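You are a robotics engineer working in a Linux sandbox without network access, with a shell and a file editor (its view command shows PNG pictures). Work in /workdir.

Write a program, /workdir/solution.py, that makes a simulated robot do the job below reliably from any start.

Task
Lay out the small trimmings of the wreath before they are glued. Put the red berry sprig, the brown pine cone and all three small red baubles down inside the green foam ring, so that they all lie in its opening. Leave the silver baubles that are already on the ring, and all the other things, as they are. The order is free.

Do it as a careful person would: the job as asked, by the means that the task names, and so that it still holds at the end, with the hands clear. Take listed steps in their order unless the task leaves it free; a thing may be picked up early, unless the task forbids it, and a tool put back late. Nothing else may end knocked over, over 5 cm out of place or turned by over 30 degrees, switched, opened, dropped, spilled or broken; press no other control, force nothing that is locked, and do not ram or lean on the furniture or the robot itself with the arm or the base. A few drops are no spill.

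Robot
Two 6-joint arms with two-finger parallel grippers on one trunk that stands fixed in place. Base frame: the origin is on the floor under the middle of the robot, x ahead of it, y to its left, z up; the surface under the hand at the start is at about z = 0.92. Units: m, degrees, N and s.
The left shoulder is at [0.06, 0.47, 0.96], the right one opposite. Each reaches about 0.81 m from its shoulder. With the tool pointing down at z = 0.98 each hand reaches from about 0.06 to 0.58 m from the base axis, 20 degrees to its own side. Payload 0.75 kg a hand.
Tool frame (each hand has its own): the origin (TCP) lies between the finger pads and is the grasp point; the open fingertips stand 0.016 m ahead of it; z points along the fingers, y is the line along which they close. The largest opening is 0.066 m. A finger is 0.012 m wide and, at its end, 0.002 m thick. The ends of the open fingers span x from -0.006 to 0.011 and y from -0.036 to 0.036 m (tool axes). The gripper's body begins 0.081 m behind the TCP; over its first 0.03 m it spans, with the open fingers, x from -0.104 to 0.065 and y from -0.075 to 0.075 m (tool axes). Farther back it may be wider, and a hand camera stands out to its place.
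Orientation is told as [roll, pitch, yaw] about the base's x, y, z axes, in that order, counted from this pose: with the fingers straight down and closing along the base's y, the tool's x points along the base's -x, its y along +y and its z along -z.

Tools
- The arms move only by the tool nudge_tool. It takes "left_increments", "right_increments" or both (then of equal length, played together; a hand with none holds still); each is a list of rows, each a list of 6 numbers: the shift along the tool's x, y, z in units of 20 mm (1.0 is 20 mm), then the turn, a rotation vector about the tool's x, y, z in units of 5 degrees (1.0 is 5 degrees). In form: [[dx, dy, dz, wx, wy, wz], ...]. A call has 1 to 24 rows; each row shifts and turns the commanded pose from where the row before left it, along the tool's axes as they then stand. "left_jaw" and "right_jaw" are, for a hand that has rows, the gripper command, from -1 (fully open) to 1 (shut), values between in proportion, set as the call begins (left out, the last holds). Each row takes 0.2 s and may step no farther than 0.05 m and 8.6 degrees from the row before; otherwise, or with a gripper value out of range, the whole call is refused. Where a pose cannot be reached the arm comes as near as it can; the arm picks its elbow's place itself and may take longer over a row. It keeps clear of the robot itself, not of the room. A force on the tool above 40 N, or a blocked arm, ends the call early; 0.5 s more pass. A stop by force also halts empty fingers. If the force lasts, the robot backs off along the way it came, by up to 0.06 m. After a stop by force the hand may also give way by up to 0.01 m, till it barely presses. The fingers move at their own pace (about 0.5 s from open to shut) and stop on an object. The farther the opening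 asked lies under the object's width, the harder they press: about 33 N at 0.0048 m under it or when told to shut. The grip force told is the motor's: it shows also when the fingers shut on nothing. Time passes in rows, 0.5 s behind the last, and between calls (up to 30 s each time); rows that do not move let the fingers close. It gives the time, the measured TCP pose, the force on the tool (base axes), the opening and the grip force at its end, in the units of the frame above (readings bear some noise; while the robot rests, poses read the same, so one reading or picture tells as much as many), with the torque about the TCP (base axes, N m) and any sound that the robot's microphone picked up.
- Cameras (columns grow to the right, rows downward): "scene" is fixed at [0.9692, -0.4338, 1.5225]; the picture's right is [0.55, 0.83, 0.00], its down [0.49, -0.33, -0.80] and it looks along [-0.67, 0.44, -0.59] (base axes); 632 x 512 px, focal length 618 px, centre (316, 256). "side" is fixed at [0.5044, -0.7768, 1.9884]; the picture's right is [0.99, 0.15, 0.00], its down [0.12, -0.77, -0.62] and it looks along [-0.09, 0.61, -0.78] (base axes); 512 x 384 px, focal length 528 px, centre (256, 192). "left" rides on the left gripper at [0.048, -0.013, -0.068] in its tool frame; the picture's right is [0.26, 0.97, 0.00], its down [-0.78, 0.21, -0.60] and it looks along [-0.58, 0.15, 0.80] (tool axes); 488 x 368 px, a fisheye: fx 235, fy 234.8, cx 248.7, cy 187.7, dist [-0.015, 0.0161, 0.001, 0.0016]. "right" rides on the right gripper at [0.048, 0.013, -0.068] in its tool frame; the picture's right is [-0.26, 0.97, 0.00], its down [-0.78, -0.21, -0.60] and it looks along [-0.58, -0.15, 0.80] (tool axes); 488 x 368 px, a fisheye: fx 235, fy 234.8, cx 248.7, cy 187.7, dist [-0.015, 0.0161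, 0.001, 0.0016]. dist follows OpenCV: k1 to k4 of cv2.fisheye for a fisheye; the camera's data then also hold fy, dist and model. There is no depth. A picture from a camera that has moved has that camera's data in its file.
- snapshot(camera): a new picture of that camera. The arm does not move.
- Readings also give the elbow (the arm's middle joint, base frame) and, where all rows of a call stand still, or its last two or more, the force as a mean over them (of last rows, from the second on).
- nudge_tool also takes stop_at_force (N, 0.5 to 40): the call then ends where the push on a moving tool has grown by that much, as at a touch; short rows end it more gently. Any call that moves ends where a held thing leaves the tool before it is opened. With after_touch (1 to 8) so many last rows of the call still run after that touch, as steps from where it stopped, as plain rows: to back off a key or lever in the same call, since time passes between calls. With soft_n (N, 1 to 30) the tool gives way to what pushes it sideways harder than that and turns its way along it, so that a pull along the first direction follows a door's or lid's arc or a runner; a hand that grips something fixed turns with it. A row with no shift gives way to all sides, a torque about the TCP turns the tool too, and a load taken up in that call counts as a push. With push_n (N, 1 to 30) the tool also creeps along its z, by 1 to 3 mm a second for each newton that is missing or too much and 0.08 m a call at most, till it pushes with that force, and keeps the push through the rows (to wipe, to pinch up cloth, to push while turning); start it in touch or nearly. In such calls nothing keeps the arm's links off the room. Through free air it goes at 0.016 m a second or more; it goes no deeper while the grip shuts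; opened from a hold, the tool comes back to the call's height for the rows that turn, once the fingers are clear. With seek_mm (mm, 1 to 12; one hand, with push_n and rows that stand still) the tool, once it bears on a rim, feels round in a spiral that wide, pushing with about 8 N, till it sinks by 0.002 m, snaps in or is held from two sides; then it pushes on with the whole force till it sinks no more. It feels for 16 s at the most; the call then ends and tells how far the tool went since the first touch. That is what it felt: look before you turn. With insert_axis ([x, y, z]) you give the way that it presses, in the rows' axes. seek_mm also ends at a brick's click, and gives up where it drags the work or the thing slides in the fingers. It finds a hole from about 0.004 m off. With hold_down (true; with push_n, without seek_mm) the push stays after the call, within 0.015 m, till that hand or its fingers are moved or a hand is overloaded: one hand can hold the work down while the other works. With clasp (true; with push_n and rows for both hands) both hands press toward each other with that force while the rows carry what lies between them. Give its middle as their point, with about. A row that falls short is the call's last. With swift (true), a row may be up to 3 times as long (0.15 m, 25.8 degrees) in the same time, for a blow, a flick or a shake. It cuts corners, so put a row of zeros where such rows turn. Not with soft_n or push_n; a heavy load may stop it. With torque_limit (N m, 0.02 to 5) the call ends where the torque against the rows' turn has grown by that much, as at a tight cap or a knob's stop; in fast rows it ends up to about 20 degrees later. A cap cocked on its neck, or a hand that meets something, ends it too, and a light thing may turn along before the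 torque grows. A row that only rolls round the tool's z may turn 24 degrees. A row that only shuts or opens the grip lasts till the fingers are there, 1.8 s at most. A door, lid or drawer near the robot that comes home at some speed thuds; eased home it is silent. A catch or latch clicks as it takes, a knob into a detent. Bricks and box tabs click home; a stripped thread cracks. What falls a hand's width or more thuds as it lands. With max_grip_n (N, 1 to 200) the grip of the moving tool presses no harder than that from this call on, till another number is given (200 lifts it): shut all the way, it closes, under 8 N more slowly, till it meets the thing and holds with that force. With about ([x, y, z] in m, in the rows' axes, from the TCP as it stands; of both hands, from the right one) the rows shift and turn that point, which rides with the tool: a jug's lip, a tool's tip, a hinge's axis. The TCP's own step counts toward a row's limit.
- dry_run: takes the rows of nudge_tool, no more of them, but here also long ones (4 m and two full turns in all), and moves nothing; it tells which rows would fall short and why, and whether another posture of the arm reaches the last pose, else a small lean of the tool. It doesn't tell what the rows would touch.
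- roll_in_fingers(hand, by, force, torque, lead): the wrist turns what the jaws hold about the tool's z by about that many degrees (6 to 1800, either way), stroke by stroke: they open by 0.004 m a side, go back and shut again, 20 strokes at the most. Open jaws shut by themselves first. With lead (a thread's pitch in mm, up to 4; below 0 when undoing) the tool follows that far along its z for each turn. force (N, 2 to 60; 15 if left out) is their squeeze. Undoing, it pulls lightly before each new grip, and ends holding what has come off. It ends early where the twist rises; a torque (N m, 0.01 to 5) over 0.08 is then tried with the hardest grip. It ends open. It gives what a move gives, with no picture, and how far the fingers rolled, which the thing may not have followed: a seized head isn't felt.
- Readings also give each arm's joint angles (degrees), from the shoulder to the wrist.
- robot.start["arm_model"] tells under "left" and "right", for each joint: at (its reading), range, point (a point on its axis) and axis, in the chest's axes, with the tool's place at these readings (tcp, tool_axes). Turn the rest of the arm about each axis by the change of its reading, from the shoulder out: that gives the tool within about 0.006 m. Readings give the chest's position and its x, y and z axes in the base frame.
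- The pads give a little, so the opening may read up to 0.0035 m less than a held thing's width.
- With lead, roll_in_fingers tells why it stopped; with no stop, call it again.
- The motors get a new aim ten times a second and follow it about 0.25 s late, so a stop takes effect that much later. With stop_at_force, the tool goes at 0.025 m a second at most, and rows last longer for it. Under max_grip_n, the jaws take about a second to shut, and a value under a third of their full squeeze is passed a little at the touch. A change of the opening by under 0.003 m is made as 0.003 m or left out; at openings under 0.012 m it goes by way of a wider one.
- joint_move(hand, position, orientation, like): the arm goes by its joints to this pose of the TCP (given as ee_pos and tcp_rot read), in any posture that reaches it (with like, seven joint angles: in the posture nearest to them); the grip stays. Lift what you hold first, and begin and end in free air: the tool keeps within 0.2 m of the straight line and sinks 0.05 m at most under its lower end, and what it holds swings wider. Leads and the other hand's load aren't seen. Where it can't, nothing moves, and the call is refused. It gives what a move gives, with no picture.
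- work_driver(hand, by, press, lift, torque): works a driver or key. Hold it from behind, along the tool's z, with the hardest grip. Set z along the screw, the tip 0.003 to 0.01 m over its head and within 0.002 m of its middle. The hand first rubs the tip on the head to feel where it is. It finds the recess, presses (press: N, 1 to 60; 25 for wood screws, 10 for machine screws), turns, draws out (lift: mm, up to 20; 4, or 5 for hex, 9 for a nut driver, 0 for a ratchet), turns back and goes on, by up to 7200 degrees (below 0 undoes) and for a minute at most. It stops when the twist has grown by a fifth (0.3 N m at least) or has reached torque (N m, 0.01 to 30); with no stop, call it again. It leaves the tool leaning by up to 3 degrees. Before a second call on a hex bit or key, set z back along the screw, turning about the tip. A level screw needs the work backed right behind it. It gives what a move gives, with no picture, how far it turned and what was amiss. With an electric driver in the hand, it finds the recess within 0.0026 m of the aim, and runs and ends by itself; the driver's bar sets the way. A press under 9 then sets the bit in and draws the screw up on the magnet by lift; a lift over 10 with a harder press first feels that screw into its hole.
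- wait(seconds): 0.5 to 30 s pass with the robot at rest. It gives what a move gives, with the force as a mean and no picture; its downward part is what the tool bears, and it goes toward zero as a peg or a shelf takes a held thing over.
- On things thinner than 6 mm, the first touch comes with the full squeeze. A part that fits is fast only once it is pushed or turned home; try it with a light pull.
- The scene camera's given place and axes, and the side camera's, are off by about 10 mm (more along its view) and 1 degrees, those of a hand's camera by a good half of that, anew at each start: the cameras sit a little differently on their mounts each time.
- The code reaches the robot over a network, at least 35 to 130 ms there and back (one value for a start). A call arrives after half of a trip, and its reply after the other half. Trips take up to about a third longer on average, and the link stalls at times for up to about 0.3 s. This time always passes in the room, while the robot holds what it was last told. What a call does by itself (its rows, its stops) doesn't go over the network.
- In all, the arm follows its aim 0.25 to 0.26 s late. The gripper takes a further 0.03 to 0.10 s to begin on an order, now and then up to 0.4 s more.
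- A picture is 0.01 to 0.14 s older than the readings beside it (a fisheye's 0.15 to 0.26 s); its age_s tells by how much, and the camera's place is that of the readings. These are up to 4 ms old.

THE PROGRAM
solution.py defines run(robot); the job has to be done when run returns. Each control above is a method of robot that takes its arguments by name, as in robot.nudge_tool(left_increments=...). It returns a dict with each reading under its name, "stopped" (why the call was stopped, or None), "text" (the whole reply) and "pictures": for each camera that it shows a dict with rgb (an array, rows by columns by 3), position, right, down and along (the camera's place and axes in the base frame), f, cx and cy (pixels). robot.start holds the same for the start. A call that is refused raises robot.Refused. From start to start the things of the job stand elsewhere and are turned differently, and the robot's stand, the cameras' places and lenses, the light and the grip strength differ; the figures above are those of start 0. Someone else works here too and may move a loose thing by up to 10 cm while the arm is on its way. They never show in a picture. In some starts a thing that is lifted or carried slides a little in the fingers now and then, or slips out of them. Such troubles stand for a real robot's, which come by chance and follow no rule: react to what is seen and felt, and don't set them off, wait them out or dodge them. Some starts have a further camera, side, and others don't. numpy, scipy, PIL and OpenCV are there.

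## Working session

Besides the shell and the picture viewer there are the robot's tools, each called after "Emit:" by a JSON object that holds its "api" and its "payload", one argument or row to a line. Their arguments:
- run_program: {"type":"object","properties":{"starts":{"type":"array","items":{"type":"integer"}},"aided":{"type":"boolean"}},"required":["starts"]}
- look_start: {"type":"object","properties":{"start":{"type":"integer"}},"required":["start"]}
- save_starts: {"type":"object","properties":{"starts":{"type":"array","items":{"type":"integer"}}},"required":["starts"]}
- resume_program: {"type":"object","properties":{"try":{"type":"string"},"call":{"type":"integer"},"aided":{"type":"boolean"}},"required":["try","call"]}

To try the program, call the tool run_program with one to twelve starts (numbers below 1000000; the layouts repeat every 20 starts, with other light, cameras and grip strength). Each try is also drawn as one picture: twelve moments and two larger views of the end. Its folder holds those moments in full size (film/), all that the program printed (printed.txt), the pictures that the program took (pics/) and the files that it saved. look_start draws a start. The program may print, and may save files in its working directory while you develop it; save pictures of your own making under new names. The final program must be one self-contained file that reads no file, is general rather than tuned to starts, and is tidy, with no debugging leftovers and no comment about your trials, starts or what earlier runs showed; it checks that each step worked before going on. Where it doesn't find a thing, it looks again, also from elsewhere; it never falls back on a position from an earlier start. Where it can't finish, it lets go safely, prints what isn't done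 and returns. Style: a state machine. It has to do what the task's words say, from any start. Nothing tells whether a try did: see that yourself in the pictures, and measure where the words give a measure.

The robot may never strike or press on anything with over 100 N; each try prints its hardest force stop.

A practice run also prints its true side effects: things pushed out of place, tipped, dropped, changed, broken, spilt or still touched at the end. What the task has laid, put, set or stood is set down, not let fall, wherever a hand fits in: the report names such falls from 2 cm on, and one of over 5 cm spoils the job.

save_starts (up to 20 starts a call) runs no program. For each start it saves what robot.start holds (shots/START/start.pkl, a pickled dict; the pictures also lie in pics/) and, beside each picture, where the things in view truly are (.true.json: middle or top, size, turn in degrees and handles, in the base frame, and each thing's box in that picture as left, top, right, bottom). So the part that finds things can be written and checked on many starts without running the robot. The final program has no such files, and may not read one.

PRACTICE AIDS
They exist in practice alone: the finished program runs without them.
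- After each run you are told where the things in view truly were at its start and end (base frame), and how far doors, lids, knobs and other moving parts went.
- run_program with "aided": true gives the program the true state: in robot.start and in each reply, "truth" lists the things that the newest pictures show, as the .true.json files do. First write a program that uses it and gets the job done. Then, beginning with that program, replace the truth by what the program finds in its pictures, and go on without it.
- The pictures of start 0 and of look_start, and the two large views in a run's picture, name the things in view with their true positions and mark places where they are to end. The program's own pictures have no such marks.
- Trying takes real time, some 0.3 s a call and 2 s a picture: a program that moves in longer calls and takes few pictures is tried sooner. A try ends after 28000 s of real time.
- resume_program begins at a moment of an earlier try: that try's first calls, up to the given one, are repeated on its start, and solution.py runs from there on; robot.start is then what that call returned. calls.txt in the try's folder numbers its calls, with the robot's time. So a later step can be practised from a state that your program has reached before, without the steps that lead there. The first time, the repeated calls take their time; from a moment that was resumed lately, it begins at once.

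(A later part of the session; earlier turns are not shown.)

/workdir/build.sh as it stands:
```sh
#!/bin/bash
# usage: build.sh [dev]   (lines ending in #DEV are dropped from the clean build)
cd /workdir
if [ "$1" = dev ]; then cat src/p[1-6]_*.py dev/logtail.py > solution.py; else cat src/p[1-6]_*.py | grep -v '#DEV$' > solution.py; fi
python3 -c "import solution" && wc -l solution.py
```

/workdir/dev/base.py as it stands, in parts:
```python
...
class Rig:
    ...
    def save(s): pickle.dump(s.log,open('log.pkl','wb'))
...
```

```bash
cd /workdir && wc -l src/*; cat src/p6*
```

```text
  223 src/p1_geometry.py
  257 src/p2_calibration.py
  408 src/p3_perception.py
  397 src/p4_planner.py
  129 src/p5_rig.py
  272 src/p6_job.py
 1686 total


# ---------------------------------------------------------------------------- the job

class State(Enum):
    SURVEY = auto()
    CHOOSE = auto()
    APPROACH = auto()
    GRASP = auto()
    LIFT = auto()
    CARRY = auto()
    SET_DOWN = auto()
    RELEASE = auto()
    HITCH = auto()
    RECOVER = auto()
    FINISH = auto()


class Job:
    """The state machine: each state is a method that returns the next state."""
    MOST_SURVEYS, MOST_IDLE_SURVEYS, MOST_MOVES, MOST_HITCHES = 20, 6, 40, 4
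    GRIP_FORCE, LIFT_HEIGHT = 12, 0.036
    # Where each hand looks: offset from the ring (y to its own side), height, twist, least tilt.
    LOOKS = (((-0.06, 0.28), 1.14, 0.0, 0), ((0.0, 0.25), 1.13, -1.1, 0),
             ((0.12, 0.26), 1.13, 0.6, 24), ((0.0, 0.04), 1.17, 0.0, 0))

    def __init__(self, robot):
        self.rig = Rig(robot)
        self.table = self.planner = self.reference = None
        self.move = self.load = None
        self.surveys = self.idle_surveys = self.moves = self.hitches = 0
        self.fresh = False          # whether nothing has been done since the last survey
        self.taking_back = False    # whether the thing in the hand is on its way back to where it lay
        self.laid = []              # the trimmings as they were set down
        self.missed = []            # trimmings where a close look didn't find them
        self.slipped = set()        # the kinds of which one has slipped out of the fingers
        self.failures = {hand: [] for hand in HANDS}        # poses at which a step has failed
        self.random = np.random.default_rng(0)

    def run(self):
        steps = {State.SURVEY: self.survey, State.CHOOSE: self.choose, State.APPROACH: self.approach,
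                 State.GRASP: self.grasp, State.LIFT: self.lift, State.CARRY: self.carry,
                 State.SET_DOWN: self.set_down, State.RELEASE: self.release,
                 State.HITCH: self.hitch, State.RECOVER: self.recover}
        state = State.SURVEY
        while state is not State.FINISH:
            self.rig.robot.tag = state.name  #DEV
            self.rig.robot.say('%.0f' % self.rig.reply['time_s'], state.name)  #DEV
            state = steps[state]()
        self.finish()

    # ---- helpers

    def travel(self, hand, goal):
        """Take the empty hand to a pose, over all that is known to be in the way."""
        for least_spare in (0.02, 0.04, 0.06):
            self.rig.fold(hand, least_spare)
            path = [] if self.planner is None else self.planner.route(hand, self.rig.pose(hand), goal, 0.045)
            if self.rig.glide(hand, [*path, goal], TRAVEL):
                return True
        return False

    def park(self, but=None):
        """Take the hands clear of the table; returns whether they got there."""
        poses = {hand: np.array([0.22, 0.40 * link.side, 1.17, 0, 0, 0]) for hand, link in self.rig.links.items()}
        return all([self.rig.miss(hand, pose) < 0.05 or self.travel(hand, pose)
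                    for hand, pose in poses.items() if hand != but])

    def withdraw(self, hand):
        """Raise the hand from what is between its fingers, then open them fully."""
        rig = self.rig
        path = raised(rig.links[hand], rig.pose(hand), np.linspace(0.02, 0.08, 4))
        for _ in range(3):
            if rig.glide(hand, path[path[:, 2] >= min(rig.pose(hand)[2], path[-1, 2])], CARRY):
                break
        rig.set_jaws(hand, FULL_OPENING)

    def look_closely(self, hand):
        """Take a picture with the hand's camera; returns the trimmings that it shows."""
        view = self.rig.look(hand)
        mask_hidden(view, self.rig.calibration, self.table.globes)
        self.rig.calibration.refine(view, self.reference)
        return self.table.update(view)

    def ring_moved(self):
        return self.table.ring_moved(self.rig.look(self.reference.name))

    def holding(self):
        kind = self.move.thing.kind
        return kind.least_width < self.rig.opening(self.move.hand) < kind.opening - 0.003

    def pending(self):
        """The trimmings that lie outside the ring, or inside without having been set down there."""
        return [thing for thing in self.table.things if not self.table.ring.encloses(thing)
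                or (thing.kind in self.slipped and not thing.among(self.laid, 0.02))]

    # ---- states

    def survey(self):
        """Look at the table from all sides, calibrate once, and map what is on it."""
        if self.surveys == self.MOST_SURVEYS or self.idle_surveys == self.MOST_IDLE_SURVEYS:
            return State.FINISH
        rig, spread = self.rig, 0.04 * bool(self.idle_surveys)
        self.surveys += 1
        self.idle_surveys += 1
        self.park()
        views = [rig.look(name) for name in rig.fixed_cameras]
        ring = find_ring(views, {view.name: colour_cast([view]) for view in views})
        middle = np.r_[(0.5, 0.0) if ring is None else ring.centre[:2], TABLE_Z]
        for hand, link in rig.links.items():
            if not self.park(but=hand):
                return State.SURVEY
            for (x, y), height, twist, tilt in self.LOOKS:
                point = middle + np.r_[[x, y * link.side] + self.random.uniform(-spread, spread, 2), 0]
                self.travel(hand, look_pose(link, point, height, twist * link.side, tilt))
                views.append(rig.look(hand))
        if not rig.calibration.fitted:
            rig.calibration.survey(views)
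        table = Table(views, rig.calibration) if rig.calibration.fitted else None
        if table is None or table.ring is None:
            return State.SURVEY
        self.table, self.reference, self.fresh = table, views[0], True
        self.planner = Planner(rig.links, table, self.failures, min(2.0 + self.idle_surveys, 6.0))
        rig.robot.say('   ', [(t.kind.name[0], *t.centre[:2].round(3).tolist(), round(np.degrees(t.yaw))) for t in table.things], table.ring.centre[:2].round(3), len(table.globes))  #DEV
        return State.CHOOSE

    def choose(self):
        """Pick the next move; only a new survey may say that none is left."""
        pending, all_found = self.pending(), len(self.table.things) == sum(kind.count for kind in KINDS)
        if (all_found and self.fresh and not pending) or self.moves == self.MOST_MOVES:
            return State.FINISH
        if not pending or not (all_found or self.fresh):
            return State.SURVEY
        self.moves += 1
        self.move, self.hitches, self.taking_back = self.planner.next_move(pending), 0, False
        m = self.move; m and self.rig.robot.say('   ', m.hand, m.thing.kind.name, m.thing.centre[:2].round(3), '->', m.point[:2].round(3), 'grip', np.degrees(GRIPS[m.grip]), 'cost %.2f' % m.cost)  #DEV
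        return State.SURVEY if self.move is None else State.APPROACH

    def approach(self):
        """Come near the thing in two steps, and find it again at each.

        Where a close look misses it, it is taken only once a survey has found it there again."""
        rig, move, thing = self.rig, self.move, self.move.thing
        hand, link = move.hand, self.rig.links[move.hand]
        self.fresh, confirmed = False, thing.among(self.missed, 0.005)
        if not self.park(but=hand) or not self.travel(hand, backed(link, move.pick, 0.11)) or self.ring_moved():
            return State.RECOVER
        for distance in (0.11, 0.05):
            centre, yaw = thing.centre, thing.yaw
            if not rig.settle(hand, backed(link, move.pick, distance), 0.03, 1):
                return State.RECOVER
            if thing not in self.look_closely(hand) and not confirmed:
                rig.robot.say('    not seen')  #DEV
                self.missed.append(replace(thing))
                return State.RECOVER
            turned = thing.turn_from(yaw)
            rig.robot.say('      seen', np.round((thing.centre - centre)[:2] * 1000, 1), round(np.degrees(turned)))  #DEV
            if norm(thing.centre - centre) > 0.02 or abs(turned) > 0.4 or not self.planner.follow(move, turned):
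                rig.glide(hand, backed(link, rig.pose(hand), 0.11 - distance), CARRY)
                return State.CHOOSE
        return State.GRASP

    def grasp(self):
        """Lower the open fingers round the thing and shut them."""
        rig, move = self.rig, self.move
        hand, link = move.hand, self.rig.links[move.hand]
        rig.set_jaws(hand, move.thing.kind.opening)
        for distance, tolerance, tries in ((0.035, 0.003, 2), (0.012, 0.002, 1), (0.0, 0.002, 3)):
            if not rig.settle(hand, backed(link, move.pick, distance), tolerance, tries):
                return State.RECOVER
        rig.set_jaws(hand, 0.0, max_grip_n=self.GRIP_FORCE)
        rig.robot.note(hand, move.pick, rig, 'shut')  #DEV
        if not self.holding():
            return State.RECOVER
        move.pick, spheres = rig.pose(hand), move.thing.spheres()
        move.place[2] = move.pick[2] + 0.001
        self.load = np.c_[(spheres[:, :3] - move.pick[:3]) @ axes_of(move.pick), spheres[:, 3]]
        self.table.things = [thing for thing in self.table.things if thing is not move.thing]
        return State.LIFT

    def lift(self):
        """Raise the thing clear of the table; it goes back if the ring is no longer where it was."""
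        rig, move = self.rig, self.move
        start = rig.pose(move.hand)
        heights = np.linspace(0, max(move.pick[2] + self.LIFT_HEIGHT - start[2], 0), 5)[1:]
        if not rig.glide(move.hand, raised(rig.links[move.hand], start, heights), CARRY) or not self.holding():
            return State.HITCH
        rig.robot.note(move.hand, raised(rig.links[move.hand], start, heights[-1]), rig, 'lift')  #DEV
        if not self.taking_back and self.ring_moved():
            move.place, self.taking_back = move.pick, True
        return State.CARRY

    def carry(self):
        """Take the thing, low over the table, to above its place."""
        rig, move = self.rig, self.move
        rig.fold(move.hand, 0.035 if self.hitches else 0.017)
        start = rig.pose(move.hand)
        start[2] = move.pick[2]
        path = self.planner.route(move.hand, start, move.place, 0.02, self.load, self.LIFT_HEIGHT)
        rig.robot.say('      path z', np.round((path[::2, 2] - start[2]) * 1000), 'len %.2f' % norm(np.diff(path[:, :2], axis=0)).sum())  #DEV
        if not self.holding() or not rig.glide(move.hand, path, CARRY) or not self.holding():
            return State.HITCH
        rig.robot.note(move.hand, path[-1], rig, 'carry')  #DEV
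        return State.SET_DOWN

    def set_down(self):
        """Lower the thing to the height at which it was taken."""
        rig, move = self.rig, self.move
        hand, link = move.hand, self.rig.links[move.hand]
        above = rig.pose(hand)[2] - move.place[2]
        if above > 0.05 and not rig.glide(hand, raised(link, move.place, np.linspace(above, 0.035, 5)[1:]), CARRY):
            return State.HITCH
        for height, tolerance, tries in ((0.035, 0.006, 1), (0.012, 0.003, 2), (0.0, 0.002, 3)):
            if not self.holding() or not rig.settle(hand, raised(link, move.place, height), tolerance, tries):
                return State.HITCH
        return State.RELEASE if self.holding() else State.HITCH

    def release(self):
        """Let go, rise, and see where the thing lies."""
        rig, move, thing = self.rig, self.move, self.move.thing
        hand, link = move.hand, self.rig.links[move.hand]
        rig.set_jaws(hand, rig.opening(hand) + RELEASE_GAP)
        rig.robot.note(hand, move.place, rig, 'open')  #DEV
        self.withdraw(hand)
        if self.taking_back:
            return State.SURVEY
        thing.centre, thing.yaw, thing.doubt = move.point, move.yaw, 1.0
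        thing.handled += 1
        self.table.things.append(thing)
        self.laid.append(thing)
        self.idle_surveys = 0
        self.travel(hand, look_pose(link, move.point, 1.13))
        seen = self.look_closely(hand)
        rig.robot.say('      placed', thing in seen, np.round((thing.centre - move.point)[:2] * 1000), round(np.degrees(thing.turn_from(move.yaw))), len(self.table.things))  #DEV
        return State.CHOOSE if thing in seen else State.SURVEY

    def hitch(self):
        """After a stop on the way, try once more, then return the thing to where it lay."""
        self.rig.robot.note(self.move.hand, self.move.place, self.rig, 'hitch')  #DEV
        self.hitches += 1
        if not self.holding() or self.hitches > self.MOST_HITCHES:
            self.slipped.add(self.move.thing.kind)
            return State.RECOVER
        if self.hitches > 1 and not self.taking_back:
            self.failures[self.move.hand].append(self.move.place)
            self.move.place, self.taking_back = self.move.pick, True
        return State.LIFT

    def recover(self):
        """Open the hand, draw it up and look again."""
        rig, hand, kind = self.rig, self.move.hand, self.move.thing.kind
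        self.failures[hand].append(self.move.pick)
        rig.set_jaws(hand, max(rig.opening(hand), kind.width + RELEASE_GAP))
        self.withdraw(hand)
        return State.SURVEY

    def finish(self):
        """Take the hands clear and say how the job stands."""
        self.park()
        things = [] if self.table is None else self.table.things
        done = [thing.kind for thing in things if thing not in self.pending()]
        missing = [f"{kind.count - done.count(kind)} x {kind.name}" for kind in KINDS if done.count(kind) < kind.count]
        if missing:
            print("Not done; not laid inside the ring:", ", ".join(missing))
        else:
            print("Done: all five trimmings lie inside the ring.")
        for kind in self.slipped:
            print(f"A {kind.name} left the fingers on the way.")


def run(robot):
    Job(robot).run()
```

```bash
cd /workdir && ls runs/016_start740/pics | grep png | tr '\n' ' '; echo; sed -n 86,104p runs/016_start740/calls.txt; echo; sed -n 130,146p runs/016_start740/calls.txt; echo; sed -n 170,186p runs/016_start740/calls.txt; echo; ls runs/016_start658/pics | grep png | tr '\n' ' '; cat src/p5*
```

```text
000_left.png 000_right.png 000_scene.png 000_side.png 007_scene.png 008_side.png 010_left.png 013_left.png 017_left.png 019_left.png 023_right.png 026_right.png 030_right.png 032_right.png 036_scene.png 037_left.png 039_left.png 048_scene.png 059_left.png 063_scene.png 064_right.png 066_right.png 074_scene.png 089_right.png 093_scene.png 094_left.png 096_left.png 109_scene.png 110_side.png 112_left.png 114_left.png 118_left.png 120_left.png 123_right.png 126_right.png 129_right.png 131_right.png 135_scene.png 136_left.png 138_left.png 149_scene.png 150_side.png 152_left.png 154_left.png 157_left.png 160_left.png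 163_right.png 165_right.png 169_right.png 171_right.png 175_scene.png 176_left.png 178_left.png 190_scene.png 191_side.png 193_left.png 195_left.png 198_left.png 200_left.png 204_right.png 206_right.png 209_right.png 211_right.png 216_scene.png 217_left.png 219_left.png 226_scene.png 235_left.png 239_scene.png 240_left.png 242_left.png 249_scene.png 261_left.png 264_scene.png 265_side.png 267_left.png 269_left.png 272_left.png 274_left.png 277_right.png 279_right.png 283_right.png 285_right.png 289_scene.png 290_right.png 292_right.png 300_scene.png 313_right.png 317_scene.png 318_right.png 320_right.png 327_scene.png 337_right.png 339_scene.png 340_side.png 342_left.png 344_left.png 347_left.png 349_left.png 352_right.png 354_right.png 357_right.png 360_right.png 
86 219.5 s nudge_tool
87 221.7 s nudge_tool
88 225.7 s nudge_tool
89 225.8 s snapshot
90 225.9 s snapshot
91 229.8 s nudge_tool
92 229.8 s snapshot
93 233.9 s nudge_tool
94 233.9 s snapshot
95 237.6 s nudge_tool
96 241.2 s nudge_tool
97 241.2 s snapshot
98 245.1 s nudge_tool
99 245.2 s snapshot
100 249.4 s nudge_tool
101 253.0 s nudge_tool
102 253.1 s snapshot
103 257.1 s nudge_tool
104 257.2 s snapshot

130 335.2 s snapshot
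131 338.8 s nudge_tool
132 342.4 s nudge_tool
133 342.5 s snapshot
134 346.6 s nudge_tool
135 346.6 s snapshot
136 351.1 s nudge_tool
137 354.7 s nudge_tool
138 354.8 s snapshot
139 358.9 s nudge_tool
140 358.9 s snapshot
141 362.4 s nudge_tool
142 365.8 s nudge_tool
143 365.8 s snapshot
144 369.7 s nudge_tool
145 369.8 s snapshot
146 398.3 s nudge_tool

170 446.4 s snapshot
171 450.2 s nudge_tool
172 450.3 s snapshot
173 454.7 s nudge_tool
174 458.5 s nudge_tool
175 458.6 s snapshot
176 462.5 s nudge_tool
177 462.5 s snapshot
178 466.2 s nudge_tool
179 469.8 s nudge_tool
180 469.9 s snapshot
181 473.9 s nudge_tool
182 474.0 s snapshot
183 500.5 s nudge_tool
184 504.0 s nudge_tool
185 507.4 s nudge_tool
186 507.4 s snapshot

000_left.png 000_right.png 000_scene.png 000_side.png 004_scene.png 005_side.png 007_left.png 010_left.png 014_left.png 016_left.png 020_right.png 023_right.png 027_right.png 029_right.png 032_scene.png 033_right.png 035_right.png 044_scene.png 055_right.png 061_scene.png 062_left.png 064_left.png 073_scene.png 088_left.png 092_scene.png 093_right.png 095_right.png 104_scene.png 120_right.png 124_scene.png 125_left.png 127_left.png 135_scene.png 146_left.png 150_scene.png 151_left.png 153_left.png 161_scene.png 172_left.png 175_scene.png 176_right.png 178_right.png 186_scene.png 200_right.png 202_scene.png 203_side.png 205_left.png 207_left.png 210_left.png 212_left.png 216_right.png 218_right.png 221_right.png 223_right.png 

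# ---------------------------------------------------------------------------- motion

TRAVEL, CARRY, CREEP = 0.15, 0.09, 0.04     # top speeds, m/s


class Rig:
    """The robot, its newest readings, and the pose that each arm was last told."""
    ROW_TIME, ROW_TURN, MOVING_ROWS, STILL_ROWS = 0.2, np.radians(6.5), 22, 2
    ROW_UNITS = np.repeat([0.02, np.radians(5)], 3)
    TOUCH_FORCE = 13                            # upward, more than the joints' friction feigns
    SHOULDER_PLAY = np.radians([-0.1, 2.0])     # the lead that its friction takes, sinking and rising

    def __init__(self, robot):
        self.robot, self.reply = robot, robot.start
        self.links = {hand: Linkage(robot.start, hand) for hand in HANDS}
        self.fixed_cameras = [name for name in robot.start["pictures"] if name not in HANDS]
        self.calibration = Calibration(self.links, [*self.fixed_cameras, *HANDS])
        self.commands = {hand: read_tool(robot.start, hand) for hand in HANDS}

    def pose(self, hand):
        """Where the tool truly is."""
        position, axes = self.calibration.true_tool(hand, *read_tool(self.reply, hand))
        link = self.links[hand]
        return pose_of(position, axes, link.bearing(link.joints(position, axes)[1]))

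    def spare(self, hand):
        return self.links[hand].spare(*read_tool(self.reply, hand))

    def opening(self, hand):
        return self.reply[hand + "_grip_width"]

    def look(self, name):
        view = View(name, self.robot.snapshot(camera=name)["pictures"][name], self.reply, self.links)
        self.calibration.place([view])
        return view

    def _commands(self, hand, poses):
        """The commands that bring the soft arm to the true poses, one after the other.

        They lead by what the arm lags now, fading along the way, and cross the shoulder's play
        where that joint turns back."""
        link, read, told = self.links[hand], read_tool(self.reply, hand), self.commands[hand]
        shift, twist = told[0] - read[0], Rotation.from_matrix(told[1] @ read[1].T).as_rotvec()
        last = link.elevation(*read)
        lead = first_lead = link.elevation(*told) - last
        for pose in poses:
            position, axes = self.calibration.reading_for(hand, pose[:3], axes_of(pose))
            kept, elevation = np.exp(-(norm(position - read[0]) / 0.15) ** 2), link.elevation(position, axes)
            limits = np.r_[self.SHOULDER_PLAY, kept * first_lead]
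            lead, last = np.clip(lead + 3 * (elevation - last), limits.min(), limits.max()), elevation
            position, axes = link.elevated(position + kept * shift, turn(kept * twist) @ axes, lead - kept * first_lead)
            yield link.within_limits(position, axes)

    def _send(self, hand, commands, **options):
        """Play one row for each command and come to rest; returns whether all rows were played."""
        rows, (position, axes) = [], self.commands[hand]
        for next_position, next_axes in commands + commands[-1:] * self.STILL_ROWS:
            rotation = Rotation.from_matrix(axes.T @ next_axes).as_rotvec()
            row = np.r_[(next_position - position) @ axes, rotation]
            row /= max(1, norm(row[:3]) / 0.049, norm(row[3:]) / np.radians(8.5))
            position, axes = position + axes @ row[:3], axes @ turn(row[3:])
            rows.append(np.round(row / self.ROW_UNITS, 6).tolist())
        try:
            self.reply = self.robot.nudge_tool(**{hand + "_increments": rows}, **options)
        except self.robot.Refused:
            return False
        short = any("out of reach" in key for key in self.reply)
        whole = not (short or self.reply["stopped"])
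        self.commands[hand] = (position, axes) if whole else read_tool(self.reply, hand)
        if short and not self.reply["stopped"]:
            self._command_present_pose(hand)
        return whole

    def _command_present_pose(self, hand):
        """Make the command known again after the arm has fallen short of it."""
        position, orientation, angles = (self.reply[hand + key] for key in ("_ee_pos", "_tcp_rot", "_joint angles"))
        with suppress(self.robot.Refused):
            self.reply = self.robot.joint_move(hand=hand, position=position, orientation=orientation, like=angles)

    def glide(self, hand, waypoints, speed):
        """Take the tool through the waypoints, easing in and out."""
        path = np.vstack([self.pose(hand), waypoints])
        steps = np.diff(path, axis=0)
        marks = np.cumsum(np.r_[0, np.maximum(norm(steps[:, :3]) / (speed * self.ROW_TIME),
                                              norm(steps[:, 3:]) / self.ROW_TURN) + 1e-6])
        calls = int(np.ceil(1.5 * marks[-1] / self.MOVING_ROWS))
        share = np.linspace(0, 1, max(3, int(np.ceil(1.5 * marks[-1] / calls))) + 1)[1:]
        for call in range(calls):
            at = (call + share ** 2 * (3 - 2 * share)) * marks[-1] / calls
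            poses = np.stack([np.interp(at, marks, column) for column in path.T], 1)
            if not self._send(hand, list(self._commands(hand, poses))):
                return False
        return True

    def fold(self, hand, least_spare):
        """Bend an arm that has less reach to spare than that, one joint at a time.

        Drawn straight in, a stretched arm's friction reads as a force that stops it."""
        link, pose = self.links[hand], self.pose(hand)
        if self.spare(hand) >= least_spare:
            return
        now, wanted = 2 * np.arccos(1 - np.maximum([self.spare(hand), least_spare + 0.008], 0) / link.reach)
        rise = (wanted - now) / 2 + 0.07
        for angles in (np.linspace([0, 0], [rise, 0], 5), np.linspace([rise, 0], [rise - 0.03, wanted - now], 5)):
            path = [np.r_[link.folded(pose[:3], axes_of(pose), *pair), pose[3:]] for pair in angles[1:]]
            if not self.glide(hand, path, CARRY):
                return
            self.robot.note(hand, path[-1], self, 'fold')  #DEV

    def miss(self, hand, pose):
        return norm((pose - self.pose(hand))[:3])

    def settle(self, hand, pose, tolerance, tries):
        """Creep to a pose, correcting till the tool is that near, bears on something or the tries
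        are used up. Returns whether it came within 0.012 m."""
        for _ in range(tries):
            if self.miss(hand, pose) < tolerance:
                break
            blocked = not self.glide(hand, pose, CREEP) and self.spare(hand) > EASY_SPARE
            self.robot.note(hand, pose, self)  #DEV
            if blocked or self.reply[hand + "_ft_force"][2] > self.TOUCH_FORCE:
                break
        return self.miss(hand, pose) < max(tolerance, 0.012)

    def set_jaws(self, hand, opening, **options):
        options[hand + "_jaw"] = float(np.clip(1 - 2 * opening / FULL_OPENING, -1, 1))
        return self._send(hand, [self.commands[hand]] * 3, **options)
```

View /workdir/runs/016_start740/film.png

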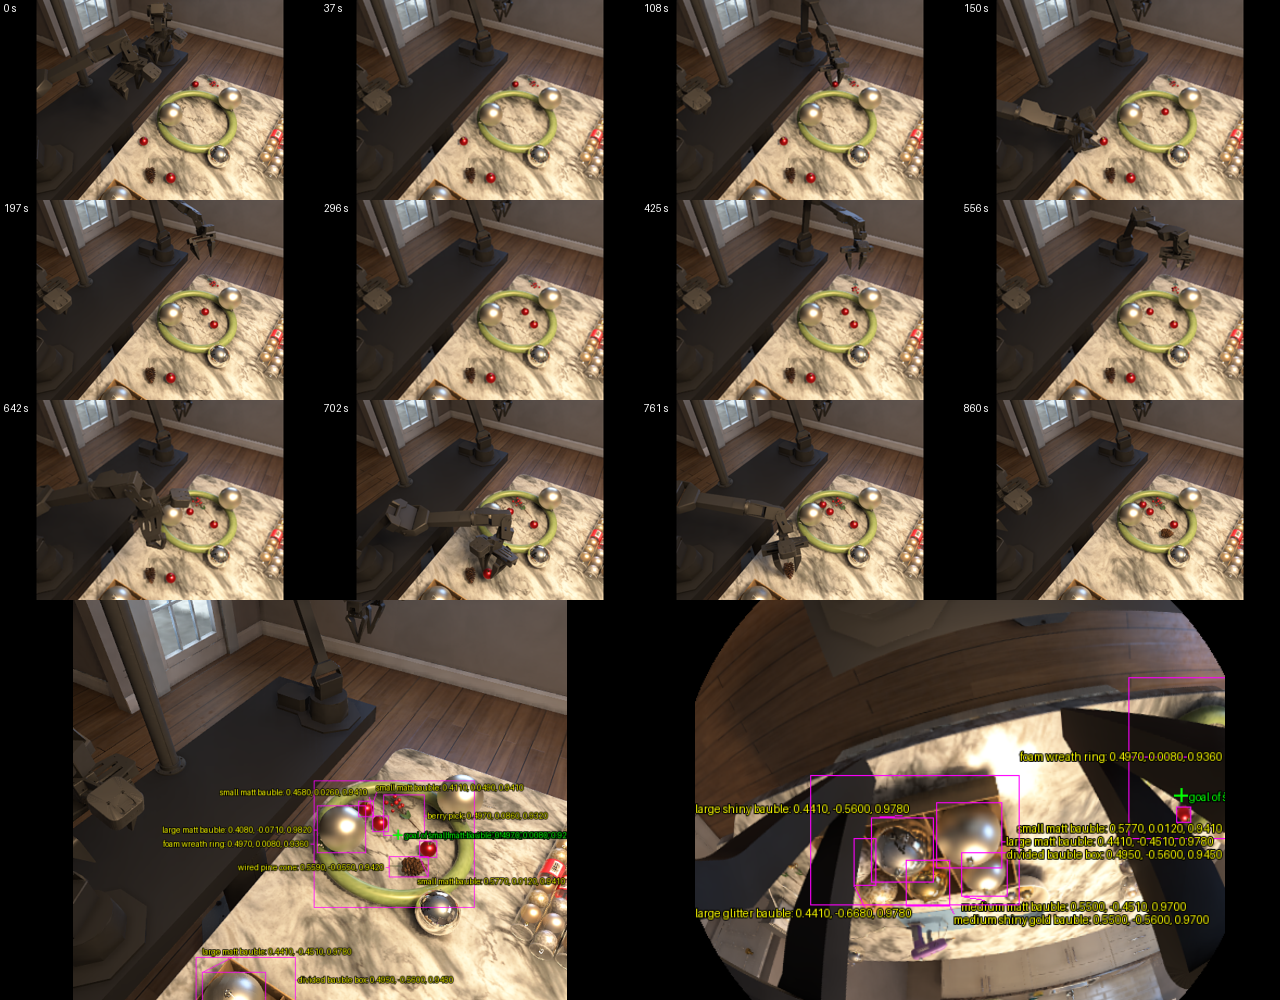

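```bash
cd /workdir && sed -n 70,90p runs/016_start740/calls.txt; python3 - <<'E'
from PIL import Image
n=['094','096','136','138','176','178','217','219']
ims=[Image.open(f'runs/016_start740/pics/{k}_left.png') for k in n]
w,h=ims[0].size
m=Image.new('RGB',(w*4,h*2))
for i,im in enumerate(ims): m.paste(im,((i//2)*w,(i%2)*h))
m.save('dev/a.png')
E
```

```text
70 183.4 s nudge_tool
71 186.0 s nudge_tool
72 186.1 s snapshot
73 192.9 s nudge_tool
74 196.5 s nudge_tool
75 196.6 s snapshot
76 196.8 s snapshot
77 201.3 s nudge_tool
78 201.4 s snapshot
79 204.3 s nudge_tool
80 205.9 s nudge_tool
81 207.5 s nudge_tool
82 209.5 s nudge_tool
83 211.1 s nudge_tool
84 214.5 s nudge_tool
85 217.1 s nudge_tool
86 219.5 s nudge_tool
87 221.7 s nudge_tool
88 225.7 s nudge_tool
89 225.8 s snapshot
90 225.9 s snapshot
```

View /workdir/dev/a.png

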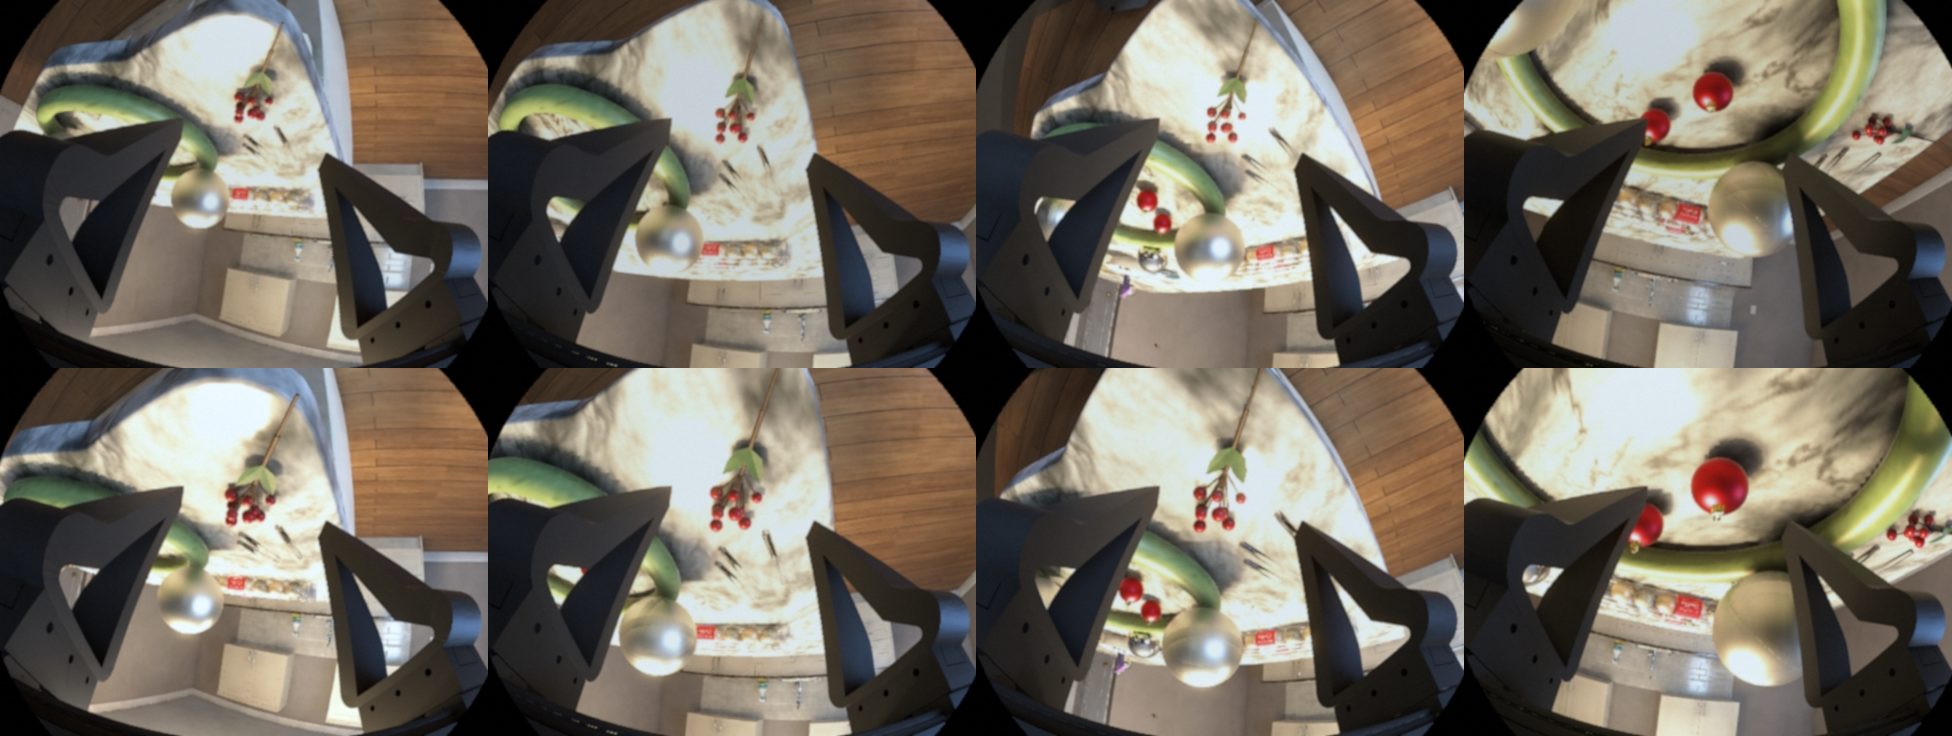

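```bash
cd /workdir && ./build.sh dev && wc -l solution.py && grep -n "KINDS\|least_width\|class Kind" -A1 src/p3_perception.py | head -60
```

```text
1712 solution.py
1712 solution.py
6:class Kind:
7-    """A sort of trimming; its frame has its origin at the grasp point and x along its length."""
--
12:    least_width: float      # under which the fingers are empty
13-    opening: float          # of the fingers before the grasp
--
25:KINDS = (BAUBLE, CONE, SPRIG)
26-NO_SPHERES = np.zeros((0, 4))
--
361:        self.things = [thing for kind in KINDS for thing in best_supported(sightings, kind)]
362-        self.fixtures = np.vstack([self.ring.spheres(), self.globes])
```

Emit:
{"api": "run_program", "payload": {
  "starts": [740,658],
  "aided": true
}}

```text
start 740: the program ran to its end; ended at 488 s after 194 calls; force stops 0; side effects: none; picture: runs/017_start740/film.png
truly, at the start (base frame, m): berry pick middle [0.444, 0.296, 0.932], turned 141.0 degrees; foam wreath ring middle [0.497, 0.008, 0.936], turned 90.0 degrees; wired pine cone middle [0.46, -0.301, 0.942], turned 130.0 degrees; small matt bauble middle [0.37, -0.21, 0.941], turned 90.0 degrees; small matt bauble middle [0.4, 0.21, 0.941], turned 90.0 degrees; small matt bauble middle [0.535, -0.285, 0.941], turned 8.0 degrees; large matt bauble middle [0.408, -0.071, 0.982], turned -6.0 degrees; large matt bauble middle [0.596, 0.128, 0.995], turned 51.0 degrees; large matt bauble middle [0.441, -0.451, 0.978], turned 90.0 degrees; hooked medium shiny bauble middle [0.644, -0.116, 0.958], turned -168.0 degrees; medium matt bauble middle [0.55, -0.451, 0.97], turned 74.0 degrees; hot glue stick middle [0.592, 0.232, 0.923], turned -85.0 degrees; hot glue stick middle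 [0.579, 0.274, 0.923], turned -92.0 degrees; hot glue stick middle [0.616, 0.218, 0.923], turned -84.0 degrees; large shiny bauble middle [0.441, -0.56, 0.978], turned -155.0 degrees
truly, at the end (base frame, m): berry pick middle [0.457, 0.041, 0.932], turned 120.0 degrees; foam wreath ring middle [0.497, 0.008, 0.936], turned 90.0 degrees; wired pine cone middle [0.556, -0.071, 0.942], turned -129.0 degrees; small matt bauble middle [0.577, 0.01, 0.941], turned 108.0 degrees; small matt bauble middle [0.517, 0.061, 0.941], turned 135.0 degrees; small matt bauble middle [0.397, 0.035, 0.941], turned -37.0 degrees; large matt bauble middle [0.441, -0.451, 0.978], turned 90.0 degrees; large shiny bauble middle [0.441, -0.56, 0.978], turned -155.0 degrees; medium matt bauble middle [0.55, -0.451, 0.97], turned 74.0 degrees; large glitter bauble middle [0.441, -0.668, 0.978], turned -41.0 degrees; divided bauble box middle [0.495, -0.56, 0.945], turned 90.0 degrees; medium shiny gold bauble middle [0.55, -0.56, 0.97], turned -172.0 degrees; large matt bauble middle [0.408, -0.071, 0.982], turned -6.0 degrees
truly, parts that move: bauble hook turns from -118 (shut) to 118 (open) degrees: 118 at the start, 118 to 118 on the way, 118 at the end; bauble hook turns from -118 (shut) to 118 (open) degrees: 118 at the start, 118 to 118 on the way, 118 at the end; bauble hook turns from -118 (shut) to 118 (open) degrees: 118 at the start, 118 to 118 on the way, 118 at the end
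Done: all five trimmings lie inside the ring.

start 658: the program ran to its end; ended at 460 s after 187 calls; force stops 1, the hardest at 40 N; side effects: none; picture: runs/017_start658/film.png
truly, at the start (base frame, m): berry pick middle [0.441, 0.326, 0.932], turned 90.0 degrees; foam wreath ring middle [0.497, 0.058, 0.936], turned 90.0 degrees; wired pine cone middle [0.496, -0.186, 0.942], turned 146.0 degrees; small matt bauble middle [0.37, -0.16, 0.941], turned 90.0 degrees; small matt bauble middle [0.385, 0.343, 0.941], turned 93.0 degrees; small matt bauble middle [0.544, -0.292, 0.941], turned 69.0 degrees; large matt bauble middle [0.408, -0.021, 0.982], turned -6.0 degrees; large matt bauble middle [0.441, -0.401, 0.978], turned 90.0 degrees; large matt bauble middle [0.596, 0.177, 0.995], turned 51.0 degrees; hooked medium shiny bauble middle [0.644, -0.066, 0.958], turned -168.0 degrees; medium matt bauble middle [0.55, -0.402, 0.97], turned 74.0 degrees; hot glue stick middle [0.592, 0.282, 0.923], turned -85.0 degrees; hot glue stick middle [0.579, 0.324, 0.923], turned -92.0 degrees; hot glue stick middle [0.616, 0.268, 0.923], turned -84.0 degrees
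truly, at the end (base frame, m): berry pick middle [0.492, 0.13, 0.932], turned 166.0 degrees; foam wreath ring middle [0.497, 0.058, 0.936], turned 90.0 degrees; wired pine cone middle [0.562, 0.024, 0.942], turned -146.0 degrees; small matt bauble middle [0.488, 0.054, 0.941], turned 45.0 degrees; small matt bauble middle [0.414, 0.103, 0.941], turned 63.0 degrees; small matt bauble middle [0.524, -0.042, 0.941], turned -156.0 degrees; large matt bauble middle [0.441, -0.401, 0.978], turned 90.0 degrees; large shiny bauble middle [0.441, -0.51, 0.978], turned -155.0 degrees; large glitter bauble middle [0.441, -0.618, 0.978], turned -41.0 degrees; divided bauble box middle [0.495, -0.51, 0.945], turned 90.0 degrees; medium matt bauble middle [0.55, -0.402, 0.97], turned 74.0 degrees; medium shiny gold bauble middle [0.55, -0.51, 0.97], turned -172.0 degrees; medium glitter bauble middle [0.55, -0.619, 0.97], turned -57.0 degrees
truly, parts that move: bauble hook turns from -118 (shut) to 118 (open) degrees: 118 at the start, 118 to 118 on the way, 118 at the end; bauble hook turns from -118 (shut) to 118 (open) degrees: 118 at the start, 118 to 118 on the way, 118 at the end; bauble hook turns from -118 (shut) to 118 (open) degrees: 118 at the start, 65.2 to 118 on the way, 118 at the end; bauble hook turns from -118 (shut) to 118 (open) degrees: 65.2 at the start, 65.2 to 65.2 on the way, 65.2 at the end
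Done: all five trimmings lie inside the ring.
```

```bash
cd /workdir && cp dev/clean_v1.py solution.py; sed -n 1,60p src/p3_perception.py; grep -n -B12 -A12 -i "stop" runs/017_start658/debug.txt | cut -c1-220 | head -80; echo ======; grep -n -A22 "berry" runs/017_start740/debug.txt | cut -c1-220 | head -70
```

```text
# ---------------------------------------------------------------------------- perception

@dataclass(frozen=True)
class Kind:
    """A sort of trimming; its frame has its origin at the grasp point and x along its length."""
    name: str
    count: int
    height: float           # of the grasp point over the table
    width: float            # between the fingers
    least_width: float      # under which the fingers are empty
    opening: float          # of the fingers before the grasp
    twist: float            # how far the fingers may be turned from square
    body: tuple             # spheres (x, y, z, radius) that cover it


BAUBLE = Kind("red bauble", 3, 0.0175, 0.035, 0.022, 0.054, np.pi,
              ((0, 0, 0, 0.0175), (0, 0, 0.02, 0.005)))
CONE = Kind("pine cone", 1, 0.019, 0.040, 0.018, 0.062, np.radians(30),
            ((-0.009, 0, 0, 0.02), (0.009, 0, 0, 0.02), (-0.05, 0, 0.012, 0.002), (0.05, 0, 0.012, 0.002)))
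SPRIG = Kind("berry sprig", 1, 0.010, 0.025, 0.002, 0.050, np.radians(8),
             ((0, 0, 0, 0.013), (-0.022, 0, 0.002, 0.019), (-0.042, 0, 0.002, 0.015),
              (0.03, 0, -0.003, 0.003), (0.05, 0, -0.004, 0.003), (0.072, 0, -0.005, 0.003)))
KINDS = (BAUBLE, CONE, SPRIG)
NO_SPHERES = np.zeros((0, 4))
PLAIN, FAINT = 0.62, 0.4    # least scores of a sighting that finds a thing, and of one that only confirms it


@dataclass(eq=False)
class Trimming:
    kind: Kind
    centre: np.ndarray
    yaw: float = 0.0
    score: float = 1.0
    doubt: float = 1.0      # how far off its centre may be
    handled: int = 0        # how often it has been set down

    def spheres(self):
        body = np.array(self.kind.body)
        return np.c_[self.centre + body[:, :3] @ turn(self.yaw * UP).T, body[:, 3]]

    def turn_from(self, yaw):
        """How far it is turned from that yaw, as far as its shape tells."""
        return {BAUBLE: 0.0, CONE: wrap(2 * (self.yaw - yaw)) / 2, SPRIG: wrap(self.yaw - yaw)}[self.kind]

    def among(self, things, distance):
        """Whether one of the things is of its kind and lies that near."""
        return any(thing.kind is self.kind and norm(thing.centre - self.centre) < distance for thing in things)

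    def merge(self, sightings):
        """Take the mean of what was known and of the sightings, each by its worth."""
        group = [self, *sightings]
        weights = np.array([thing.doubt for thing in group]) ** -2
        self.centre = np.average([thing.centre for thing in group], 0, weights)
        self.yaw += np.average([thing.turn_from(self.yaw) for thing in group], 0, weights)
        self.doubt = min(thing.doubt for thing in group)


@dataclass
87-      shut   err   0.6  -0.5  -1.4 lag  -0  -2  -4 lead -0.4 F  5 z   4 s 99 w 33.7 10N 
88-258 LIFT
89-      lift   err  -2.7  -1.8  -3.5 lag   2  -1  21 lead  1.8 F 10 z -10 s 98 w 33.7 10N 
90-260 CARRY
91-      path z [36. 36. 36. 36. 36. 37. 45. 53. 53. 53. 43.] len 0.25
92-      carry  err  -0.2  -0.6   1.5 lag   0   1  -2 lead -0.3 F 34 z  -7 s 15 w 33.7 10N 
93-270 SET_DOWN
94-      try    err   0.5   0.1   2.6 lag  -0   1  -5 lead -0.2 F 13 z   0 s 15 w 33.7 10N 
95-      try    err  -0.0   1.2   2.5 lag  -0  -0  -7 lead -0.2 F  4 z   4 s 15 w 33.7 10N 
96-      try    err   0.2   0.8   1.0 lag  -0  -1  -8 lead -0.1 F  9 z   7 s 15 w 33.7 10N 
97-275 RELEASE
98-      open   err   0.1   1.0  -1.1 lag  -0  -1  -6 lead  0.1 F  4 z   4 s 15 w 47.9 0N 
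99:   STOP 280.8 stopped in row 2 (right hand): the force on the tool passed its limit at 40 N (the readings are from after the stop); the commanded pose is now the measured one
100-      fold   err  -1.0   0.2   3.3 lag  -3  -3  16 lead  1.8 F  9 z  -4 s 15 w 65.7 0N 
101-      fold   err  -2.6  -1.0   6.7 lag   2  -0 -10 lead -0.9 F 12 z   8 s 29 w 65.7 0N 
102-      placed True [-3. -3.] 0 5
103-290 CHOOSE
104-    left red bauble [0.388 0.335] -> [0.414 0.096] grip [11. 15.] cost 0.08
105-290 APPROACH
106-      seen [-0.1  0.2] 0
107-      try    err   0.6  -0.4   1.2 lag  -1  -0  -3 lead -0.2 F  7 z   7 s 99 w 66.0 0N 
108-      seen [0.2 0.1] 0
109-305 GRASP
110-      try    err   0.3  -0.1   1.3 lag  -1   1  -3 lead -0.2 F  7 z   7 s 99 w 54.5 0N 
111-      try    err   0.4  -0.2   0.3 lag  -1   1  -3 lead -0.3 F  8 z   8 s 99 w 54.5 0N 
======
57:    left berry sprig [0.452 0.291] -> [0.462 0.036] grip [19.  0.] cost 0.04
58-249 APPROACH
59-      seen [0.3 0.7] 1
60-      try    err   4.0  -0.9   5.0 lag  -2  -1  -7 lead -0.3 F  8 z   7 s 99 w 65.9 0N 
61-      seen [-0.1  0.2] 0
62-264 GRASP
63-      try    err   0.7  -0.6   2.2 lag  -2   0  -6 lead -0.4 F  4 z   3 s 99 w 50.0 0N 
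64-      try    err  -0.6  -0.1   1.5 lag  -1   0  -7 lead -0.7 F  8 z   7 s 99 w 50.0 0N 
65-      try    err  -0.6   0.4  -0.4 lag  -0  -0  -7 lead -0.9 F  8 z   7 s 99 w 50.0 0N 
66-      shut   err  -1.4  -1.1  -2.1 lag   0   1  -5 lead -0.7 F  8 z   7 s 99 w 24.4 12N 
67-275 LIFT
68-      lift   err  -2.0   1.9   4.7 lag   1  -0  10 lead  1.2 F  7 z  -4 s 99 w 24.4 12N 
69-277 CARRY
70-      path z [36. 36. 44. 60. 60. 61. 61. 53. 53. 53. 37.] len 0.26
71-      carry  err  -0.1   0.7   2.5 lag   1  -1  -4 lead -0.4 F 25 z  -4 s 39 w 24.4 12N 
72-284 SET_DOWN
73-      try    err   2.2  -1.4   5.9 lag  -1   0 -10 lead -0.4 F  9 z   7 s 46 w 24.4 13N 
74-      try    err   0.7  -0.4  -1.5 lag  -2   0  -7 lead -0.2 F  8 z   5 s 48 w 24.4 12N 
75-      try    err  -0.5   0.5   0.5 lag  -2  -0  -8 lead -0.3 F 10 z   0 s 52 w 24.4 12N 
76-289 RELEASE
77-      open   err  -0.2   0.8   0.4 lag  -2  -0  -8 lead -0.3 F  2 z  -1 s 52 w 38.5 0N 
78-      placed True [-1. -1.] 0 5
79-300 CHOOSE
```

```bash
cd /workdir && sed -n 76,100p runs/017_start658/debug.txt | cut -c1-200; cat > solution.py <<'E'
def run(robot):
    s = robot.start
    print(s["text"])
    for t in s.get("truth", []) or []:
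        if "berry" in str(t): print(t)
    for cam in ("left", "scene", "side"):
        r = robot.snapshot(camera=cam)
        for t in r.get("truth", []) or []:
            if "berry" in str(t): print(cam, t)
E
```

```text
      placed True [ 0. -2.] 0 5
230 CHOOSE
    right red bauble [ 0.536 -0.299] -> [ 0.522 -0.048] grip [26. 15.] cost 0.71
230 APPROACH
      seen [ 0.2 -0. ] 0
      try    err   1.4   3.6   5.6 lag   1  -3  -6 lead -0.5 F  5 z   5 s 92 w 65.7 0N 
      seen [ 0.3 -0.1] 0
247 GRASP
      try    err   0.1   1.2  -1.7 lag   1  -3  -3 lead -0.3 F  8 z   1 s 99 w 53.8 0N 
      try    err   0.1   0.1   2.0 lag   1  -3  -5 lead -0.5 F  8 z   8 s 99 w 53.8 0N 
      try    err  -0.1   0.6   0.1 lag   1  -3  -5 lead -0.6 F  8 z   6 s 99 w 53.8 0N 
      shut   err   0.6  -0.5  -1.4 lag  -0  -2  -4 lead -0.4 F  5 z   4 s 99 w 33.7 10N 
258 LIFT
      lift   err  -2.7  -1.8  -3.5 lag   2  -1  21 lead  1.8 F 10 z -10 s 98 w 33.7 10N 
260 CARRY
      path z [36. 36. 36. 36. 36. 37. 45. 53. 53. 53. 43.] len 0.25
      carry  err  -0.2  -0.6   1.5 lag   0   1  -2 lead -0.3 F 34 z  -7 s 15 w 33.7 10N 
270 SET_DOWN
      try    err   0.5   0.1   2.6 lag  -0   1  -5 lead -0.2 F 13 z   0 s 15 w 33.7 10N 
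      try    err  -0.0   1.2   2.5 lag  -0  -0  -7 lead -0.2 F  4 z   4 s 15 w 33.7 10N 
      try    err   0.2   0.8   1.0 lag  -0  -1  -8 lead -0.1 F  9 z   7 s 15 w 33.7 10N 
275 RELEASE
      open   err   0.1   1.0  -1.1 lag  -0  -1  -6 lead  0.1 F  4 z   4 s 15 w 47.9 0N 
   STOP 280.8 stopped in row 2 (right hand): the force on the tool passed its limit at 40 N (the readings are from after the stop); the commanded pose is now the measured one
      fold   err  -1.0   0.2   3.3 lag  -3  -3  16 lead  1.8 F  9 z  -4 s 15 w 65.7 0N 
```

Emit:
{"api": "resume_program", "payload": {
  "try": "016_start740",
  "call": 84,
  "aided": true
}}

```text
start 740: the program ran to its end; ended at 215 s after 3 calls; force stops 0; side effects: pick red is still touched; picture: runs/018_start740/film.png
truly, at the start (base frame, m): berry pick middle [0.444, 0.296, 0.932], turned 141.0 degrees; foam wreath ring middle [0.497, 0.008, 0.936], turned 90.0 degrees; wired pine cone middle [0.46, -0.301, 0.942], turned 130.0 degrees; small matt bauble middle [0.37, -0.21, 0.941], turned 90.0 degrees; small matt bauble middle [0.4, 0.21, 0.941], turned 90.0 degrees; small matt bauble middle [0.535, -0.285, 0.941], turned 8.0 degrees; large matt bauble middle [0.408, -0.071, 0.982], turned -6.0 degrees; large matt bauble middle [0.596, 0.128, 0.995], turned 51.0 degrees; large matt bauble middle [0.441, -0.451, 0.978], turned 90.0 degrees; hooked medium shiny bauble middle [0.644, -0.116, 0.958], turned -168.0 degrees; medium matt bauble middle [0.55, -0.451, 0.97], turned 74.0 degrees; hot glue stick middle [0.592, 0.232, 0.923], turned -85.0 degrees; hot glue stick middle [0.579, 0.274, 0.923], turned -92.0 degrees; hot glue stick middle [0.616, 0.218, 0.923], turned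 -84.0 degrees; large shiny bauble middle [0.441, -0.56, 0.978], turned -155.0 degrees
truly, at the end (base frame, m): berry pick middle [0.453, 0.286, 0.932], turned 146.0 degrees; foam wreath ring middle [0.497, 0.008, 0.936], turned 90.0 degrees; wired pine cone middle [0.46, -0.301, 0.942], turned 130.0 degrees; small matt bauble middle [0.577, 0.012, 0.941], turned 106.0 degrees; small matt bauble middle [0.517, 0.061, 0.941], turned 135.0 degrees; small matt bauble middle [0.535, -0.285, 0.941], turned 8.0 degrees; hot glue stick middle [0.579, 0.274, 0.923], turned -92.0 degrees; hot glue stick middle [0.592, 0.232, 0.923], turned -85.0 degrees; hot glue stick middle [0.616, 0.218, 0.923], turned -84.0 degrees; large matt bauble middle [0.596, 0.128, 0.995], turned 51.0 degrees; large matt bauble middle [0.441, -0.451, 0.978], turned 90.0 degrees; large shiny bauble middle [0.441, -0.56, 0.978], turned -155.0 degrees; large matt bauble middle [0.408, -0.071, 0.982], turned -6.0 degrees; tube lid middle [0.832, 0.253, 0.939], turned 79.0 degrees; small glitter bauble middle [0.827, 0.213, 0.937], turned -12.0 degrees; small matt bauble middle [0.822, 0.174, 0.94], turned -13.0 degrees
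time_s: 214.5
left_ee_pos: [0.4419, 0.2935, 0.9425]
left_tcp_rot: [-0.6, -38.9, -38.3]
left_ft_force: [-6.2, 1.1, 1.8]
left_mean force: [-9.11, 2.68, 0.28]
left_ft_torque: [0.12, 0.1, -0.09]
left_grip_width: 0.0
left_finger_force: 13.0
left_joint angles: [18.8, -1.9, 0.0, 124.9, 33.4, 23.5, -46.6]
left_elbow: [0.107, 0.454, 1.262]
right_ee_pos: [0.2104, -0.4065, 1.1781]
right_tcp_rot: [1.3, -0.7, 1.4]
right_ft_force: [3.0, 1.5, 1.7]
right_mean force: [3.72, 2.02, 2.1]
right_ft_torque: [0.0, -0.11, -0.05]
right_grip_width: 0.0659
right_finger_force: 0.1
right_joint angles: [21.7, -32.2, 0.0, 96.1, 1.1, 115.1, 20.7]
right_elbow: [-0.0421, -0.51, 1.2461]
left joints allow a turn about the tool's z of: [130.0, -220.0]
chest position: [0.0, 0.0, 0.96]
chest axes: [[1.0, 0.0, 0.0], [0.0, 1.0, 0.0], [0.0, 0.0, 1.0]]
{'name': 'berry pick', 'centre': [0.453, 0.286, 0.931], 'size': [0.13, 0.039, 0.024], 'yaw': 146.0, 'tilt': 1, 'foot_top_z': [0.919, 0.944]}
left {'name': 'berry pick', 'centre': [0.453, 0.286, 0.932], 'size': [0.13, 0.039, 0.024], 'yaw': 146.0, 'tilt': 1, 'foot_top_z': [0.919, 0.944]}
scene {'name': 'berry pick', 'centre': [0.453, 0.286, 0.932], 'size': [0.13, 0.039, 0.024], 'yaw': 146.0, 'tilt': 1, 'foot_top_z': [0.919, 0.944]}
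side {'name': 'berry pick', 'centre': [0.453, 0.286, 0.932], 'size': [0.13, 0.039, 0.024], 'yaw': 146.0, 'tilt': 1, 'foot_top_z': [0.919, 0.944]}
```

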